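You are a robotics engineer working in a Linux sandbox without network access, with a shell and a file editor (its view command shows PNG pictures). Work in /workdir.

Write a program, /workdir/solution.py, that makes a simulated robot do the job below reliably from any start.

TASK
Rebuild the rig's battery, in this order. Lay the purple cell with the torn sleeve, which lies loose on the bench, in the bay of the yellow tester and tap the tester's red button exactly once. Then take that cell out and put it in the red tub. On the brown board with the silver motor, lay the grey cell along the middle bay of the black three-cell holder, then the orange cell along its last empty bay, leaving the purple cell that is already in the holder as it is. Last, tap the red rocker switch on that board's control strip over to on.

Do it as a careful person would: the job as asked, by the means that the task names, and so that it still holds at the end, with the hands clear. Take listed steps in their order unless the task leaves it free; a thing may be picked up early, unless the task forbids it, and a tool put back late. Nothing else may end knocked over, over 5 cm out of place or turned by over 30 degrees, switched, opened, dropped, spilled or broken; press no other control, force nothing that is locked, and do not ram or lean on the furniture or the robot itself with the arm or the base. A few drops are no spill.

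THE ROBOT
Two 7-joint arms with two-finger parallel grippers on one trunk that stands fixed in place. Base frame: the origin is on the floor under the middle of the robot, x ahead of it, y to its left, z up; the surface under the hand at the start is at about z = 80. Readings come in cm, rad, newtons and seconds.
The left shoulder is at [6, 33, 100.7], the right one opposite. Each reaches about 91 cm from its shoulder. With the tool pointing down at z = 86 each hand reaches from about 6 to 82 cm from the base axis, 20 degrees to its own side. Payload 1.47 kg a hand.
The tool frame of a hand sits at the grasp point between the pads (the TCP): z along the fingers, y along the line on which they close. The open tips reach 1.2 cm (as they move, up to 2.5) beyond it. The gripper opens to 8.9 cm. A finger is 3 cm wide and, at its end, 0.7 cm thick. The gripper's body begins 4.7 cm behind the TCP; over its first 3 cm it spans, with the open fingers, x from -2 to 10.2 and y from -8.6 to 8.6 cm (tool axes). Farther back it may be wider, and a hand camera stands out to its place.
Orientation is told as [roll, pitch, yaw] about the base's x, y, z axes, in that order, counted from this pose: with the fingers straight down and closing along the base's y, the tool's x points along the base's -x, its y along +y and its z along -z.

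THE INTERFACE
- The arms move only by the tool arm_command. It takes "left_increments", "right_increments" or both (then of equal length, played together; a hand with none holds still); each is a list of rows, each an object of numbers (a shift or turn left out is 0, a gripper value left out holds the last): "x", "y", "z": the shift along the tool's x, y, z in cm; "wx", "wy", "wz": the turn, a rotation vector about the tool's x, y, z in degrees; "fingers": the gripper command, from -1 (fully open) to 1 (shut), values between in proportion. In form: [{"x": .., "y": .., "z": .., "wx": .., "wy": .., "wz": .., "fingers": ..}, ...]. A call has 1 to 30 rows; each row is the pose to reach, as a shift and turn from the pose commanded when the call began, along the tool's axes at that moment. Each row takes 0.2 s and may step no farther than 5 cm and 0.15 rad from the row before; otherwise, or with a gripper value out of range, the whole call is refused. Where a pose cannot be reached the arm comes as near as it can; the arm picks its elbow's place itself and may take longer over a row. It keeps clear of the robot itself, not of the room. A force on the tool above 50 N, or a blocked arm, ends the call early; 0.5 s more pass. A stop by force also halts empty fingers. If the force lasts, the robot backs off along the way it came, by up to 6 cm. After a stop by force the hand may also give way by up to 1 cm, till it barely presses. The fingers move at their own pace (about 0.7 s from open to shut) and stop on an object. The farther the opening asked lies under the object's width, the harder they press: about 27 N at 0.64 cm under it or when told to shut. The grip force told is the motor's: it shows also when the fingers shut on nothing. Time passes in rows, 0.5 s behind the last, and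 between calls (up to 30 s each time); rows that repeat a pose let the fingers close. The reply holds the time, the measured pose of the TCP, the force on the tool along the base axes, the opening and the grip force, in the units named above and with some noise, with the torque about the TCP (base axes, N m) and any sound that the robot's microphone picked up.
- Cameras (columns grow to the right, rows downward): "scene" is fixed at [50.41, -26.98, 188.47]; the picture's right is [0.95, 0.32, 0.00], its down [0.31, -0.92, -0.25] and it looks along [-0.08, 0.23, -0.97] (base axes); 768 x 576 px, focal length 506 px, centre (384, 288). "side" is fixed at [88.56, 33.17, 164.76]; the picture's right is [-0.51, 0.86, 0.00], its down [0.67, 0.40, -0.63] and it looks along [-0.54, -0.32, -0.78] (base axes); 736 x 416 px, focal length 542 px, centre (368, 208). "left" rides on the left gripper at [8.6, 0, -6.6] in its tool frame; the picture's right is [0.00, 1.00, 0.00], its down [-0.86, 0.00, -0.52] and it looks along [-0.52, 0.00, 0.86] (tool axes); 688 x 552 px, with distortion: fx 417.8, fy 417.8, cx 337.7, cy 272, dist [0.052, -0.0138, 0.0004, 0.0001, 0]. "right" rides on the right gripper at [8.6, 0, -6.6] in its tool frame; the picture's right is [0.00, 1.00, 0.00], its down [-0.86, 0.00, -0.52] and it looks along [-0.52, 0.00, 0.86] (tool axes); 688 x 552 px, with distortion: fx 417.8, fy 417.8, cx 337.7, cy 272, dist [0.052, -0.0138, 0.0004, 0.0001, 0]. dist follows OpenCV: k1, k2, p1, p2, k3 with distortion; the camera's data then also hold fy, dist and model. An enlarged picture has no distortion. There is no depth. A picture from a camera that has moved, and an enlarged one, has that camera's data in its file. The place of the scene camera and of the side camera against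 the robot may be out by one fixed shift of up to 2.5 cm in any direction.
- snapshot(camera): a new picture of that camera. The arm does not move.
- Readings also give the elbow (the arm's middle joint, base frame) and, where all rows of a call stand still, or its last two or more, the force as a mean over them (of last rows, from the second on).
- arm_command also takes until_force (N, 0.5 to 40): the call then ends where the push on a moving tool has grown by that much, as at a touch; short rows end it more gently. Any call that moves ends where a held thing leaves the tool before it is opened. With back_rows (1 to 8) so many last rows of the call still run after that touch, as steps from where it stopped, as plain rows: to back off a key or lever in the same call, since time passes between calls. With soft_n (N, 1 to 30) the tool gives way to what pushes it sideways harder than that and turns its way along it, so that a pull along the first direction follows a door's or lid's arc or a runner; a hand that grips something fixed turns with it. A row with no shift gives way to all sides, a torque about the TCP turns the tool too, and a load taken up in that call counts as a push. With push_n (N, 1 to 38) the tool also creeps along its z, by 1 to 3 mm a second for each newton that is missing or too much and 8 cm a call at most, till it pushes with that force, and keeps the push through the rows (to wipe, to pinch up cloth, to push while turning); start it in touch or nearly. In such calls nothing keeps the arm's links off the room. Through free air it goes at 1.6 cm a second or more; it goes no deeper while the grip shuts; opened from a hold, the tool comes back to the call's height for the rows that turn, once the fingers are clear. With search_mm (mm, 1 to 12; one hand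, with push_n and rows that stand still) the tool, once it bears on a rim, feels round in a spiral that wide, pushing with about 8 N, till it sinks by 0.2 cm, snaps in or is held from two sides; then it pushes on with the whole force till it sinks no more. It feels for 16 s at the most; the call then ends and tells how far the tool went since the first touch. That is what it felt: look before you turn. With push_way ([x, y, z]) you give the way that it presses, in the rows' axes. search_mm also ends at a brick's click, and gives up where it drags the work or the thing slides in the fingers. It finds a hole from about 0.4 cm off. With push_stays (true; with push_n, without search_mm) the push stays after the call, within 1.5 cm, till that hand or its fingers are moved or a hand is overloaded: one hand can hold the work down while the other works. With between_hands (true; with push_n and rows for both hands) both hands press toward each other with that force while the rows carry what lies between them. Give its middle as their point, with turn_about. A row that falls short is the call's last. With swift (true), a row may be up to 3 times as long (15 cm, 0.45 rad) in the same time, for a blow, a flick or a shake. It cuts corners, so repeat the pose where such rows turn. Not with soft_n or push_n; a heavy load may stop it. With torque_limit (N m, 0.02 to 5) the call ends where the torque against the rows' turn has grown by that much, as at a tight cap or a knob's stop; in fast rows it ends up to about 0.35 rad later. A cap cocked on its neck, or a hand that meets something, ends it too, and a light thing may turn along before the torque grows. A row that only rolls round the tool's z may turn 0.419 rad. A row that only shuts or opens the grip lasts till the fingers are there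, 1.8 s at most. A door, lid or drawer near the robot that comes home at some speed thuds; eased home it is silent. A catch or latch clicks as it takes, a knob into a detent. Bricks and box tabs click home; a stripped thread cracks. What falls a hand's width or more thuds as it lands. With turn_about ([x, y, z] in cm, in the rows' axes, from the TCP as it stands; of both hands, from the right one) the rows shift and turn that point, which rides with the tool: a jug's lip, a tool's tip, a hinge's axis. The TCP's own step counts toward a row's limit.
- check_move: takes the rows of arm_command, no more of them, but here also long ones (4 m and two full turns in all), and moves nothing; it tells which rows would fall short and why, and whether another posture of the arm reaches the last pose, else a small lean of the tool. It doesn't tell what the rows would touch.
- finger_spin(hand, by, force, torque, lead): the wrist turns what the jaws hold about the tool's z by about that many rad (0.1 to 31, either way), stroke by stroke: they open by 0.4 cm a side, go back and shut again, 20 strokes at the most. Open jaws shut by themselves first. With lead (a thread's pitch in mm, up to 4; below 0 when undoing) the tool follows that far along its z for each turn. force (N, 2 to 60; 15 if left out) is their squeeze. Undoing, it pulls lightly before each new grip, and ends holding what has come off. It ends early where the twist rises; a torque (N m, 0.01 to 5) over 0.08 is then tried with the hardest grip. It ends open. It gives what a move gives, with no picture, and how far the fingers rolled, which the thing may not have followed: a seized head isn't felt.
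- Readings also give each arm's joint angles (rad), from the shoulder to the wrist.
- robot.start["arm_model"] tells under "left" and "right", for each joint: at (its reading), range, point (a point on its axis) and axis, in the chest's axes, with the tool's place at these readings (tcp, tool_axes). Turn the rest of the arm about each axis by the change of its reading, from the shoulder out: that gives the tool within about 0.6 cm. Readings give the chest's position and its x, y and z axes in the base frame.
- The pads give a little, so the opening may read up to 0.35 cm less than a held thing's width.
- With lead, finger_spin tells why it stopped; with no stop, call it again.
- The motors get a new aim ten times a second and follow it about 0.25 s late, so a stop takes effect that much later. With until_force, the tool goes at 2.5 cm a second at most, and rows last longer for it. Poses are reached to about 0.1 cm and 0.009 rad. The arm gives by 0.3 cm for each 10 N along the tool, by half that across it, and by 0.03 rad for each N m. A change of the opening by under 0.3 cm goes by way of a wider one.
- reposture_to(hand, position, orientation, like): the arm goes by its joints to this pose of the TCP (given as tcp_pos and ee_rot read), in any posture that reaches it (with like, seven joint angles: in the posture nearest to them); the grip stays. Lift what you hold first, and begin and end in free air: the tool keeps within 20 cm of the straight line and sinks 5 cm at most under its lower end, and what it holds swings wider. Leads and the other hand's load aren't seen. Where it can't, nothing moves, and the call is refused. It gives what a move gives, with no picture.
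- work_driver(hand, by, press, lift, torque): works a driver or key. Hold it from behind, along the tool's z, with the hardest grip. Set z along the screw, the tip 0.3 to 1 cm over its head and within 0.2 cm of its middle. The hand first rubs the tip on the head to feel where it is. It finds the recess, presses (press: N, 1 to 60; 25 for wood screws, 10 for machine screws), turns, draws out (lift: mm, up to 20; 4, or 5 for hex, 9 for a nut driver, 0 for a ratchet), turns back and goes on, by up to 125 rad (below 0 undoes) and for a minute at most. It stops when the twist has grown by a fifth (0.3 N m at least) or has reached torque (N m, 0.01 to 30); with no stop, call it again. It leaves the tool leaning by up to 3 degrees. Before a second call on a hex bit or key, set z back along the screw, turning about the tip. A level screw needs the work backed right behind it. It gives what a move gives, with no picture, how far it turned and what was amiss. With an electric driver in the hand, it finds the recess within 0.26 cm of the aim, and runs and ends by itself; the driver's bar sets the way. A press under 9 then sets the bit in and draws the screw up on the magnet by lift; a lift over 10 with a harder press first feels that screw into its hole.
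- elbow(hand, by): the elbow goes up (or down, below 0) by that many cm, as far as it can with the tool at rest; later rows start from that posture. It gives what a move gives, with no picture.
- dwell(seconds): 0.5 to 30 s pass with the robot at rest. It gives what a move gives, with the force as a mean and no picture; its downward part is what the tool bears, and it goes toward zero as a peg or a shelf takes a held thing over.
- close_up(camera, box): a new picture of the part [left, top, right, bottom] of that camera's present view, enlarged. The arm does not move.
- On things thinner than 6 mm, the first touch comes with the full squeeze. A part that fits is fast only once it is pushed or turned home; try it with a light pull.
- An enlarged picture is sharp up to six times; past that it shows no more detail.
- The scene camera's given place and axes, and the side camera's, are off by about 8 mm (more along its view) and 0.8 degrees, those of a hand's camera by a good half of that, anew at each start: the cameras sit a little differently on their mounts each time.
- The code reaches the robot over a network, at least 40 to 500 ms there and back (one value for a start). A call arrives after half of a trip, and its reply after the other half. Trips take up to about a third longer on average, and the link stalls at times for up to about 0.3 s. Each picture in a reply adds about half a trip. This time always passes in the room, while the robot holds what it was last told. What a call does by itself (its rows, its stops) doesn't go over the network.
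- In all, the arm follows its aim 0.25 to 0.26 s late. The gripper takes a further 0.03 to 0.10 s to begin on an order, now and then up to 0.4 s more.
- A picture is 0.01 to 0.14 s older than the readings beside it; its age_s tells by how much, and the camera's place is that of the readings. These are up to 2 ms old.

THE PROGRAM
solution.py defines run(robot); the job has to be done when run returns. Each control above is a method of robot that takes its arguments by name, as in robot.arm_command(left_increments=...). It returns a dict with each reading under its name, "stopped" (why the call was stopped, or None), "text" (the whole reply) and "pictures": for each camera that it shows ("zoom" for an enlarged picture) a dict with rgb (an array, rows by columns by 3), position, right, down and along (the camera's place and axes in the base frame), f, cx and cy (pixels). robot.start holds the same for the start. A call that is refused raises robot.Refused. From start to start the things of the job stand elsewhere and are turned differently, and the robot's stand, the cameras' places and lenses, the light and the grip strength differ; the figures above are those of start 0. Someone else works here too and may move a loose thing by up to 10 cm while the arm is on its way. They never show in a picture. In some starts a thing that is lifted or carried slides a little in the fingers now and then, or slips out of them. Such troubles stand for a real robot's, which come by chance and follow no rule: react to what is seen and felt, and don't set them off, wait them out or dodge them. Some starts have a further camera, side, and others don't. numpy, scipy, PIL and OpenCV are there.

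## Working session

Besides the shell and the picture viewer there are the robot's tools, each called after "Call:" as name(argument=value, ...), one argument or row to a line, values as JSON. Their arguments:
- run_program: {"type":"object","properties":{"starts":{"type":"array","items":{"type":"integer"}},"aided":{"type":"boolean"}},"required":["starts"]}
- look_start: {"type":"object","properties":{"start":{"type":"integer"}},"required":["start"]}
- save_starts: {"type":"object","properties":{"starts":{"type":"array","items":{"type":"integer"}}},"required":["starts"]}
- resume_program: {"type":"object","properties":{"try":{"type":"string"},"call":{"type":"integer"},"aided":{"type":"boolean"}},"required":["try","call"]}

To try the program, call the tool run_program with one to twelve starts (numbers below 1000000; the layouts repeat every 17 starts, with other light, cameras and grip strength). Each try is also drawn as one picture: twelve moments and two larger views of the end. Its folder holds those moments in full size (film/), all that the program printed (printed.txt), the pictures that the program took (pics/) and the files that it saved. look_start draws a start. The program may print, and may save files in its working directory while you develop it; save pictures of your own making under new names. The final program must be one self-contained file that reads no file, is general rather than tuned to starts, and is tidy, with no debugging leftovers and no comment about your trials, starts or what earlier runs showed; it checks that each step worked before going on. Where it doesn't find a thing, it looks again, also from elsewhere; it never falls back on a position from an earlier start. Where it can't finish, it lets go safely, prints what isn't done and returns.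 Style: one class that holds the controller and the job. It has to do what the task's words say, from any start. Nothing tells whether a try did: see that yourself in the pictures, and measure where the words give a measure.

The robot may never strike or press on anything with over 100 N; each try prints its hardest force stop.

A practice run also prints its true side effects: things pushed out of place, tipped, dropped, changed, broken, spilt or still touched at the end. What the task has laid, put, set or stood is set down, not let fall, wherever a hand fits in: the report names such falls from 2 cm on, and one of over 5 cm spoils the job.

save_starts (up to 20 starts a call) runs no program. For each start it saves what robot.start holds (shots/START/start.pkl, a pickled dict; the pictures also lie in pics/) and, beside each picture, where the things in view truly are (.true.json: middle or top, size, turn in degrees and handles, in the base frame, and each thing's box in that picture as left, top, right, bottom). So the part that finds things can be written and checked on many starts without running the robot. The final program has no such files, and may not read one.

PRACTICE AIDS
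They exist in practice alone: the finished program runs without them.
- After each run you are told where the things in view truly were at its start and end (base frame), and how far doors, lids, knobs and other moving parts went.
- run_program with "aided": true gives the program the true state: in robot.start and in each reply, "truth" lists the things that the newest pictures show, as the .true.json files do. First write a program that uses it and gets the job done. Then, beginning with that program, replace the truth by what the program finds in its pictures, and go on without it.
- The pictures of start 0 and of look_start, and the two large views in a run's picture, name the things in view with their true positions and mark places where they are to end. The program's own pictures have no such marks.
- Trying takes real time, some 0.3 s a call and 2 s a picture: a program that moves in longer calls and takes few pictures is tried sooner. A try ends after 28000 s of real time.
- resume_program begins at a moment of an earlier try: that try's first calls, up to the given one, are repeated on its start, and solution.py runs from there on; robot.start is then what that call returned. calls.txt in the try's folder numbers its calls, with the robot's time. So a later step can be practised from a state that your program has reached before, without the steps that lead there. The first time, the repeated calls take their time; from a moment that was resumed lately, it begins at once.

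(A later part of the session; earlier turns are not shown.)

```bash
cd /workdir/dev && ls && cat mk.sh && cat hook.py && cat s1_base.py
```

```text
base.py
common.py
e1.py
e10.py
e2.py
e3.py
e4.py
e5.py
e6.py
e7.py
e8.py
e9.py
ef.py
full.py
g0.png
g1.png
g2.png
hook.py
kin.py
m8.npy
m8cam.npy
m8r.npy
m8tcp.npy
mk.sh
p1_vision.py
s1_base.py
s2_see.py
s3_job.py
sfm.py
t1.py
t2.py
t3.py
t4.py
t5.py
t6.py
t7.py
t8.py
v.png
v2.png
v3.png
#!/bin/bash
cd /workdir/dev; cat s1_base.py s2_see.py s3_job.py > full.py
if [ "$1" = final ]; then cp full.py ../solution.py; else cat full.py hook.py $1 > ../solution.py; fi
python3 -m pyflakes full.py 2>/dev/null; python3 -c "import ast;ast.parse(open('../solution.py').read())"


# ---- development logging ----
import pickle as _pk, time as _tm
np.set_printoptions(suppress=True, precision=2, linewidth=200)
_LOG = []
def _fmt(v):
    if isinstance(v, Record):
        return '{' + ' '.join(f'{k}={_fmt(np.degrees(x) if k in ("yaw","pitch") else x)}' for k, x in vars(v).items() if k in ('centre', 'yaw', 'pitch', 'score', 'parts')) + '}'
    if isinstance(v, (float, np.floating)): return f'{v:.2f}'
    if isinstance(v, tuple): return '(' + ', '.join(_fmt(x) for x in v) + ')'
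    if isinstance(v, np.ndarray) and v.ndim == 2: return 'R'
    if callable(v): return ''
    return str(v)
_J = []
def _wrap(name):
    f = getattr(BatteryJob, name)
    def g(self, *a, **k):
        r = f(self, *a, **k)
        print(f"[{self.reading['time_s']:.0f}s #{len(_LOG)} {(self.hand or '-')[0]}] {name}", ' '.join(_fmt(x) for x in a if isinstance(x, (str, float))), '->', _fmt(r))
        return r
    setattr(BatteryJob, name, g)
for _n in ('look_down_on', 'home_in', 'measure_grip', 'touch', 'press', 'tap', 'shows', 'straighten'): _wrap(_n)
def _wrapf(name):
    f = globals()[name]
    def g(*a, **k):
        r = f(*a, **k); print('     ', name, _fmt(r) if name != 'camera_mount' else (r[0][:3], np.degrees(r[0][3:]), _fmt(r[1]), round(r[2], 2))); return r
    globals()[name] = g
for _n in ('camera_mount', 'read_display', 'lamp_is_lit', 'see_held_cell'): _wrapf(_n)
_look = BatteryJob.look
def _look2(self, camera):
    v = _look(self, camera)
    T = self.reading.get('truth') or []
    T = T['things'] if isinstance(T, dict) else T
    _LOG.append(dict(camera=camera, pic=self.reading['pictures'][camera], white=self.whites[camera], eye=v.given_eye, mount=self.mounts.get(camera), pose=self.pose(camera) if camera in OUTWARD else None, held=self.held and (self.held.name, self.held.way), truth={t['name']: t for t in T}, known={k: (t.centre, t.yaw) for k, t in self.known.items()}))
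    return v
BatteryJob.look = _look2
_play = BatteryJob.play
def _play2(self, poses, opening=None, **o):
    try:
        return _play(self, poses, opening, **o)
    finally:
        r = self.reading; h = self.hand; F = np.array(r[h + '_ft_force'])
        ex = [l for l in r['text'].split('\n') if l.startswith('heard')]
        if np.linalg.norm(F) > 4 or ex: print('        F', F, r[h + '_tcp_pos'], ex or '')
BatteryJob.play = _play2
def run(robot):
    t = _tm.process_time()
    try: BatteryJob(robot).run()
    finally:
        _pk.dump(_LOG, open('log.pkl', 'wb')); print('cpu', round(_tm.process_time() - t))
"""Tests the torn cell, bins it, refills the battery holder and switches the load on.

Lengths are in cm, angles in rad, forces in N, places in the robot's base frame.
"""
import itertools
from functools import partial
from types import SimpleNamespace as Record

import cv2
import numpy as np
from scipy import ndimage
from scipy.optimize import least_squares
from scipy.spatial.transform import Rotation

UP = np.array([0.0, 0.0, 1.0])
BENCH = 80.0
WORK_AREA = (np.array([14.0, -72.0]), np.array([88.0, 58.0]))

# The arms: which way y points outward, and how far the wrist, behind the tool, reaches.
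OUTWARD = {"left": 1, "right": -1}
WRIST, WRIST_REACH = 26.0, 71.0
CRUISE_HEIGHT, CARRY_HEIGHT, SURVEY_HEIGHT = BENCH + 10.0, BENCH + 7.9, BENCH + 28.0
# Places for a wide look, the first also for rest: x, y outward, and the side of the camera.
LOOKOUTS = ((34, 44, 1), (36, 12, 1), (40, 32, -1), (58, 22, 1), (40, 2, -1))

# The hand, in tool axes.
TOOL_DOWN = np.diag([-1.0, 1.0, -1.0])
CAMERA_IN_TOOL = np.array([8.65, 0.0, -6.63])
CAMERA_AXES = Rotation.from_euler("zy", [np.pi / 2, -0.543]).as_matrix()
FULL_OPENING, GRASP_OPENING, PRESS_OPENING = 8.9, 3.2, 0.9
TIP, FINGER_HALF_WIDTH = 2.48, 1.5

# An 18650 cell: the black ring lies this far from the middle, toward the plus end.
RADIUS, HALF_LENGTH, RING = 0.92, 3.25, 2.68
# A cell is held toward its minus end and by the very fingertips, to clear a bay's walls.
GRIP_SHIFT, GRIP_DEPTH = 0.7, 2.26
LAY_TILT, LEVER_SHIFT = 0.16, 1.7
# From the tool's point to the axis of a cell under the fingertips, at PRESS_OPENING.
PRESS_DEPTH = 3.16

# The tester: x runs from the middle of its bay toward plus, y toward the display.
TESTER_DISPLAY = (-1.355, 3.845, 2.75, 5.35, 1.93)
TESTER_STRIP = (-3.2, 3.2, -0.4, 0.4, 1.3)
TESTER_BUTTON = np.array([-2.94, 4.03, 2.55])
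TESTER_SEAT = np.array([0.22, 0.0, 2.22])
TESTER_WALL = 2.1

# The board, from the cell in the holder: x toward its plus end, y toward the empty bays.
HOLDER_HEIGHT, BAY_PITCH, BAY_STAGGER = 1.4, 1.97, 0.48
BOARD_FRONT = 16.5
ROCKER_HINT = np.array([22.6, 11.9, 0.0])
ROCKER_HEIGHT = 2.55

TUB_LENGTH, TUB_WIDTH, TUB_HEIGHT = 11.0, 9.0, 4.0

# Hue in degrees, and the least saturation.
COLOURS = {"purple": (245, 300, 0.28), "orange": (12, 33, 0.62), "yellow": (34, 56, 0.6),
           "red": (-18, 14, 0.42), "brown": (22, 48, 0.3), "green": (62, 165, 0.25)}


def heading(yaw):
    return np.array([np.cos(yaw), np.sin(yaw), 0.0])


def bearing(vector):
    return np.arctan2(vector[1], vector[0])


def wrapped(angle):
    return (angle + np.pi) % (2 * np.pi) - np.pi


def turn(axis, angle):
    return Rotation.from_rotvec(np.asarray(axis, float) * angle).as_matrix()


def twist(start, end):
    """The rotation vector from one set of axes to another, in the first."""
    return Rotation.from_matrix(start.T @ end).as_rotvec()


def at_height(place, height):
    return np.array([place[0], place[1], height])


def on(thing, points):
    """Points given in a thing's own axes, in the base frame."""
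    return np.asarray(points) @ turn(UP, thing.yaw).T + thing.centre


def span(a, b):
    """The level distance between two places."""
    return float(np.hypot(a[0] - b[0], a[1] - b[1]))


def upright(yaw):
    """Tool axes with the fingers down and the camera on the side that yaw points to."""
    return turn(UP, yaw + np.pi) @ TOOL_DOWN


def leaning(axes, toward, angle):
    """These tool axes, leant so that the fingers point toward a level direction."""
    return turn(np.cross(toward, UP), angle) @ axes


def project(view, points):
    """The pixels (column, row) at which a view shows these points."""
    local = (points - view.eye) @ view.axes
    flat = local[..., :2] / np.maximum(local[..., 2:], 1e-3)
    r2 = np.minimum((flat ** 2).sum(-1, keepdims=True), 2.0)
    k1, k2, p1, p2 = view.dist[:4]
    x, y = flat[..., :1], flat[..., 1:]
    skew = np.concatenate([2 * p1 * x * y + p2 * (r2 + 2 * x * x),
                           2 * p2 * x * y + p1 * (r2 + 2 * y * y)], -1)
    return (flat * (1 + k1 * r2 + k2 * r2 * r2) + skew) * view.focal + view.centre


def mounted(view, mount):
    """The view as it is if its camera sits off its given place by this shift and turn."""
    return Record(**{**vars(view), "eye": view.given_eye + view.given_axes @ mount[:3],
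                     "axes": view.given_axes @ turn(mount[3:], 1)})


def sample(image, pixels):
    pixels = pixels.astype(np.float32)
    return cv2.remap(image, pixels[..., 0], pixels[..., 1], cv2.INTER_LINEAR,
                     borderMode=cv2.BORDER_REPLICATE)


def in_picture(view, pixels):
    return ((pixels >= 0) & (pixels <= np.array(view.rgb.shape[1::-1]) - 1)).all(-1)


def plan_view(view, height, pitch, around=None, reach=None):
    """The picture laid out flat on the level plane at this height above the bench."""
    low, high = WORK_AREA if around is None else (around[:2] - reach, around[:2] + reach)
    grid = np.meshgrid(*(np.arange(a, b, pitch) for a, b in zip(low, high)), indexing="ij")
    places = np.dstack(grid + (np.full_like(grid[0], BENCH + height),))
    pixels = project(view, places)
    seen = in_picture(view, pixels)
    rgb = sample(cv2.GaussianBlur(view.rgb, (0, 0), 0.8), pixels) * seen[..., None]
    hue, saturation, value = cv2.split(cv2.cvtColor(rgb, cv2.COLOR_RGB2HSV))
    return Record(places=places, pitch=pitch, seen=seen, hue=hue, saturation=saturation,
                  value=value)


def coloured(plan, colour):
    """Where a plan view shows this colour. A value of 1 is as bright as the bench."""
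    if colour == "bench":
        return (plan.saturation < 0.2) & (plan.value > 0.55)
    if colour == "grey":
        size = int(3.6 / plan.pitch)
        ground = ndimage.grey_closing(plan.value, size=(size, size))
        return ((plan.saturation < 0.24) & (plan.value > 0.22)
                & (plan.value < 0.86 * np.maximum(ground, 0.9)))
    low, high, saturation = COLOURS[colour]
    return (((plan.hue - low) % 360 < high - low) & (plan.saturation > saturation)
            & (plan.value > 0.14))


def share(plan, mask, origin, yaw, box):
    """The part of a box (x from, x to, y from, y to, in a thing's axes) that the mask fills."""
    local = (plan.places - origin) @ turn(UP, yaw)
    inside = ((local[..., 0] > box[0]) & (local[..., 0] < box[1]) & (local[..., 1] > box[2])
              & (local[..., 1] < box[3]) & plan.seen)
    return float(mask[inside].mean()) if inside.any() else 0.0


def blobs(plan, mask, least, most):
    """The patches of a mask with an area in these bounds, each as its smallest rectangle."""
    count, labels, stats, _ = cv2.connectedComponentsWithStats(mask.astype(np.uint8))
    rim = ndimage.binary_dilation(~plan.seen, border_value=1)
    for label in range(1, count):
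        area = stats[label, cv2.CC_STAT_AREA] * plan.pitch ** 2
        if least < area < most:
            places = plan.places[labels == label]
            middle, size, angle = cv2.minAreaRect(places[:, :2].astype(np.float32))
            yield Record(centre=np.array([*middle, places[0, 2]]), area=area, length=max(size),
                         width=min(size), yaw=np.radians(angle + 90 * (size[1] > size[0])),
                         whole=not rim[labels == label].any())


def contour_evidence(view, outline, reach):
    """How much the picture looks like an outline, across each of its points.

    An outline is a list of (points, kind): an "edge" is a step in colour, a "line" a dark stroke.
    """
    offsets = np.arange(-reach, reach + 0.01, 0.5)
    pixels, normals, evidence = [], [], []
    for points, kind in outline:
        at = project(view, points)
        along = np.gradient(at, axis=0)
        along /= np.linalg.norm(along, axis=1, keepdims=True) + 1e-9
        across = along[:, ::-1] * [1, -1]
        rays = at[:, None] + offsets[:, None] * across[:, None]
        profile = np.mean([sample(view.log, rays + side * along[:, None])
                           for side in (-1.5, 0, 1.5)], axis=0)
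        if kind == "edge":
            slope = ndimage.gaussian_filter1d(profile, 1.6, axis=1, order=1, mode="nearest")
            strength = np.linalg.norm(slope, axis=2) / 0.06
        else:
            blur = max(2.0, 0.07 * view.focal / np.linalg.norm(points[0] - view.eye))
            bend = ndimage.gaussian_filter1d(profile.mean(2), blur, axis=1, order=2, mode="nearest")
            strength = np.maximum(bend, 0) * blur ** 2 / 0.04
        pixels.append(at)
        normals.append(across)
        evidence.append(strength / (1 + strength) * in_picture(view, rays))
    return np.concatenate(pixels), np.concatenate(normals), np.concatenate(evidence), offsets


def outline_pixels(view, outline):
    return project(view, np.concatenate([points for points, _ in outline]))


def align(view, shape, guess, leeway, pull=0.0):
    """The values near a guess at which the outline shape(values, view) fits the picture best.

    Searches ever finer grids, and also gives each part's evidence, from 0 to 1, at the best fit.
    """
    values, leeway = np.array(guess, float), np.array(leeway, float)
    steps = 15 if len(values) < 4 else 9
    grid = np.array(list(itertools.product(np.linspace(-1, 1, steps), repeat=len(values))))
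    for scale in (1.0, 0.5, 0.25, 0.1, 0.04):
        trials = grid * leeway * scale
        outline = shape(values, view)
        slopes = np.stack([outline_pixels(view, shape(values + nudge * 0.01, view))
                           - outline_pixels(view, outline) for nudge in np.diag(leeway)]) * 100
        reach = np.ceil(min(90, np.linalg.norm(slopes, axis=2).sum(0).max() * scale)) + 6
        _, normals, evidence, offsets = contour_evidence(view, outline, reach)
        slopes = (slopes * normals).sum(2)
        coarseness = np.median(np.abs(slopes).max(0)) * scale * 2 / (steps - 1)
        evidence = ndimage.maximum_filter1d(evidence, 1 + 2 * int(coarseness), axis=1)
        at = np.clip((grid * scale @ slopes + reach) * 2, 0, len(offsets) - 1.001)
        index, point = at.astype(int), np.arange(len(evidence))
        scores = evidence[point, index] * (1 - at + index) + evidence[point, index + 1] * (at - index)
        strain = (((values + trials - guess) / leeway) ** 2 * pull).sum(1)
        best = np.argmax(scores.mean(1) - strain)
        values += trials[best]
    parts = np.split(scores[best], np.cumsum([len(points) for points, _ in outline])[:-1])
    return values, np.array([part.mean() for part in parts])
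```

```bash
cd /workdir/dev && cat s2_see.py
```

```text
def cell_outline(centre, plus, eye):
    """Both flanks, the plus end, the minus end and the ring of a cell."""
    toward = eye - centre - (eye - centre) @ plus * plus
    distance = np.linalg.norm(toward)
    toward, side = toward / distance, np.cross(plus, toward / distance)

    def surface(along, around, radius=RADIUS):
        along, around = (part[:, None] for part in np.broadcast_arrays(along, around))
        return centre + along * plus + radius * (np.cos(around) * toward + np.sin(around) * side)

    graze = np.arccos(RADIUS / distance)
    outline = [(surface(np.linspace(-2.9, 2.5, 16), sign * graze), "edge") for sign in (1, -1)]
    for end in (1, -1):
        face_shows = end * (eye - centre) @ plus > HALF_LENGTH
        arc = np.linspace(-0.9, 0.9, 10) + np.pi * face_shows
        outline.append((surface(end * (HALF_LENGTH - 0.03), arc, RADIUS - 0.04), "edge"))
    return outline + [(surface(RING, np.linspace(-1.1, 1.1, 20)), "line")]


def fit_cell(view, centre, yaws, slack):
    """A level cell near this place and one of these yaws, which point to its plus end."""
    def shape(values, view):
        return cell_outline(np.array([*values[:2], centre[2]]), heading(values[2]), view.eye)

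    fits = [align(view, shape, [*centre[:2], yaw], [slack, slack, 0.2 * slack]) for yaw in yaws]
    values, parts = max(fits, key=lambda fit: fit[1].mean() + fit[1][4] / 4)
    near = view.focal / np.linalg.norm(centre - view.eye) > 14
    sound = min(parts[:4].mean(), parts[4]) > 0.42 if near else parts[:4].mean() > 0.36
    return Record(centre=np.array([*values[:2], centre[2]]), yaw=wrapped(values[2]), sound=sound,
                  score=parts.mean() + parts[4] / 2, parts=parts)


def cell_candidates(plan, colour):
    """Places where a plan view shows a cell-sized bar of this colour, the likeliest first."""
    mask = coloured(plan, colour).astype(np.float32)
    half = int(5 / plan.pitch)
    x, y = np.mgrid[-half:half + 1, -half:half + 1] * plan.pitch
    yaws = np.arange(0, np.pi, np.pi / 24)
    scores = []
    for yaw in yaws:
        along = np.abs(x * np.cos(yaw) + y * np.sin(yaw))
        across = np.abs(y * np.cos(yaw) - x * np.sin(yaw))
        zones = [(along < 3.1) & (across < 0.8), (along < 3.3) & (np.abs(across - 1.75) < 0.4),
                 (np.abs(along - 4.3) < 0.4) & (across < 1.0)]
        kernel = sum(weight * zone / zone.sum() for weight, zone in zip((1, -0.7, -0.5), zones))
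        scores.append(cv2.filter2D(mask, -1, kernel.astype(np.float32)))
    score, which = np.max(scores, axis=0), np.argmax(scores, axis=0)
    for _ in range(5):
        at = np.unravel_index(score.argmax(), score.shape)
        if score[at] < 0.36:
            return
        yield Record(centre=plan.places[at], yaw=yaws[which[at]], fill=float(score[at]))
        score[np.linalg.norm(plan.places - plan.places[at], axis=2) < 3] = 0


def see_loose_cells(colour, view, near=None, reach=None):
    """Cells of this colour that lie on the bare bench."""
    plan = plan_view(view, RADIUS, 0.16, near, reach)
    bench = coloured(plan, "bench") | coloured(plan, "grey")
    for bar in cell_candidates(plan, colour):
        flanks = [share(plan, bench, bar.centre, bar.yaw, (-4, 4, *side))
                  for side in ((1.5, 2.6), (-2.6, -1.5))]
        if max(flanks) > 0.8:
            cell = fit_cell(view, bar.centre, (bar.yaw, bar.yaw + np.pi), 0.8)
            filled = share(plan, coloured(plan, colour), cell.centre, cell.yaw, (-2.6, 2.6, -0.6, 0.6))
            if cell.sound and filled > 0.45:
                cell.score += bar.fill + min(flanks)
                yield cell


def see_holders(view, near=None, reach=None):
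    """The purple cell at the back of the black holder, with its other bays on the left of it."""
    plan = plan_view(view, HOLDER_HEIGHT, 0.16, near, reach)
    bench, brown = coloured(plan, "bench"), coloured(plan, "brown")
    for bar in cell_candidates(plan, "purple"):
        for yaw in (bar.yaw, bar.yaw + np.pi):
            board, bay, beside = (share(plan, mask, bar.centre, yaw, box) for mask, box in (
                (brown, (-4.5, 4.5, 6.0, 8.0)), (brown, (-3, 3, 1.3, 2.6)),
                (bench, (-3, 3, 5.5, 7.0))))
            if board > 0.25 and bay < 0.15 and beside < 0.3:
                cell = fit_cell(view, bar.centre, (yaw,), 0.6)
                if cell.sound:
                    cell.score += bar.fill + board
                    yield cell


def see_held_cell(view, way):
    """The cell between the fingers, from a view in tool axes. way is the sign of its plus end's x."""
    def plus(pitch):
        return np.array([way * np.cos(pitch), 0.0, np.sin(pitch)])

    def shape(values, view):
        return cell_outline(np.array([values[0], 0.0, values[1]]), plus(values[2]), view.eye)

    fits = [align(view, shape, [way * GRIP_SHIFT + slide, GRIP_DEPTH, 0.0], [0.6, 0.4, 0.16], 0.01)
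            for slide in (0.0, -1.0, 1.0)]
    values, parts = max(fits, key=lambda fit: fit[1].mean())
    return Record(centre=np.array([values[0], 0.0, values[1]]), plus=plus(values[2]),
                  pitch=values[2], score=parts.mean(), parts=parts)


def rectangle(x0, x1, y0, y1, z):
    corners = np.array([[x0, y0, z], [x1, y0, z], [x1, y1, z], [x0, y1, z], [x0, y0, z]])
    return [a + np.linspace(0.08, 0.92, 14)[:, None] * (b - a) for a, b in zip(corners, corners[1:])]


def tester_at(values):
    """The tester at x, y and yaw, and perhaps a height above the bench."""
    return Record(centre=np.array([*values[:2], BENCH + sum(values[3:])]), yaw=values[2])


def tester_outline(values, view=None, with_bay=True):
    sides = rectangle(*TESTER_DISPLAY) + (rectangle(*TESTER_STRIP) if with_bay else [])
    return [(on(tester_at(values), side), "edge") for side in sides]


def see_testers(view, near=None, reach=None):
    """The yellow tester, known by its red button, its case and its display."""
    plan = plan_view(view, TESTER_DISPLAY[4] + 0.2, 0.12, near, reach)
    yellow = coloured(plan, "yellow").astype(np.float32)
    zones = ((0.7, (-4.2, 4.2, 2.4, 6.4)), (0.3, (-4.2, 4.2, -1.1, 1.6)), (-1, (-1.0, 3.5, 3.1, 5.0)))
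    yaws = np.radians(np.arange(0, 360, 3))
    for button in blobs(plan, coloured(plan, "red"), 0.4, 3.0):
        scores = 0
        for weight, box in zones:
            points = np.concatenate(rectangle(*box, 0)) - TESTER_BUTTON * [1, 1, 0]
            turned = np.stack([points @ turn(UP, yaw).T for yaw in yaws]) + button.centre
            at = (turned - plan.places[0, 0])[..., 1::-1] / plan.pitch
            scores = scores + weight * sample(yellow, at).mean(1)
        if scores.max() > 0.45:
            yaw = yaws[scores.argmax()]
            origin = button.centre - turn(UP, yaw) @ TESTER_BUTTON
            values, parts = align(view, partial(tester_outline, with_bay=False),
                                  [*origin[:2], yaw], [0.6, 0.6, 0.14])
            if parts.mean() > 0.5:
                yield Record(**vars(tester_at(values)), score=parts.mean() + scores.max())


def read_display(view, tester):
    """How much of the tester's display is lit, and how much of its result field has digits."""
    plan = plan_view(view, TESTER_DISPLAY[4], 0.03, tester.centre, 7.0)
    lit = coloured(plan, "green") & (plan.value > 0.45)
    return (share(plan, lit, tester.centre, tester.yaw, (-1.0, 3.5, 3.1, 5.0)),
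            share(plan, ~lit, tester.centre, tester.yaw, (1.9, 3.4, 4.15, 4.95)))


def see_tubs(view, near=None, reach=None):
    plan = plan_view(view, TUB_HEIGHT, 0.2, near, reach)
    red = ndimage.binary_closing(coloured(plan, "red"), iterations=2)
    for tub in blobs(plan, red, 35, 200):
        misfit = abs(tub.length - TUB_LENGTH) + abs(tub.width - TUB_WIDTH)
        if tub.length > TUB_LENGTH - 1.5 and tub.width > TUB_WIDTH - 1.5 and misfit < 8:
            yield Record(centre=tub.centre, yaw=tub.yaw, score=2 - misfit / 8)


def see_rockers(view, near, reach):
    """The red rocker in its dark strip; yaw runs from one of its sides to the other."""
    plan = plan_view(view, ROCKER_HEIGHT, 0.06, near, reach)
    dark = (plan.saturation < 0.35) & (plan.value < 0.62)
    red = ndimage.binary_opening(ndimage.binary_fill_holes(coloured(plan, "red")), iterations=3)
    for blob in blobs(plan, red, 1.2, 4.5):
        strip = min(share(plan, dark, blob.centre, blob.yaw, (-0.9, 0.9, *side))
                    for side in ((1.0, 1.5), (-1.5, -1.0)))
        if blob.whole and 1.5 < blob.length < 2.9 and 0.85 < blob.width < 1.8 and strip > 0.5:
            yield Record(centre=blob.centre, yaw=blob.yaw, score=strip)


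def lamp_is_lit(view, rocker):
    """Whether the green lamp beside the rocker shines."""
    plan = plan_view(view, ROCKER_HEIGHT - 0.3, 0.03, rocker.centre, 2.6)
    return (coloured(plan, "green") & (plan.value > 0.7)).sum() * plan.pitch ** 2 > 0.03


def camera_mount(views, testers):
    """How a hand camera sits off its given place, from several views of the empty tester.

    Also gives the tester's place and the share of its edge points that agree with the result.
    """
    marks = []
    for view, tester in zip(views, testers):
        values, _ = align(view, tester_outline, [*tester.centre[:2], tester.yaw, 0.0],
                          [0.5, 0.5, 0.05, 1.0])
        pixels, normals, evidence, offsets = contour_evidence(view, tester_outline(values), 5)
        weights = np.maximum(evidence - 0.8 * evidence.max(1, keepdims=True), 0) + 1e-9
        found = pixels + normals * (weights @ offsets / weights.sum(1))[:, None]
        marks.append((found, normals, evidence.max(1) > 0.5))

    def misses(values):
        outline = tester_outline(values[6:])
        return np.concatenate([
            ((outline_pixels(mounted(view, values[:6]), outline) - found) * normals).sum(1)[clear]
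            for view, (found, normals, clear) in zip(views, marks)])

    def cost(values, tolerance):
        miss = misses(values) / tolerance
        return np.concatenate([np.sign(miss) * np.sqrt(np.log1p(miss ** 2)) * tolerance,
                               values[:3] / 0.35, values[3:6] / 0.005, values[9:] / 0.04])

    values = np.r_[np.zeros(6), testers[0].centre[:2], testers[0].yaw, 0.0]
    for tolerance in (8.0, 2.0, 0.8):
        values = least_squares(cost, values, x_scale="jac", args=(tolerance,)).x
    return values[:6], tester_at(values[6:9]), float(np.mean(np.abs(misses(values)) < 1.2))


def make_view(picture, white):
    """A picture with the bench as its white, and its camera's data."""
    u, _, vt = np.linalg.svd(np.column_stack([picture[key] for key in ("right", "down", "along")]))
    rgb = picture["rgb"].astype(np.float32) / white
    eye = np.array(picture["position"], float)
    return Record(rgb=rgb, log=np.log(rgb + 0.2), eye=eye, axes=u @ vt, given_eye=eye,
                  given_axes=u @ vt, focal=picture["f"], dist=picture.get("dist", np.zeros(5)),
                  centre=np.array([picture["cx"], picture["cy"]]) - 0.5)


def bench_white(picture):
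    pixels = picture["rgb"].reshape(-1, 3).astype(np.float32)
    brightest = pixels.max(1)
    plain = pixels[(np.ptp(pixels, axis=1) < 0.3 * brightest) & (brightest > 70)]
    return np.median(plain, axis=0)
```

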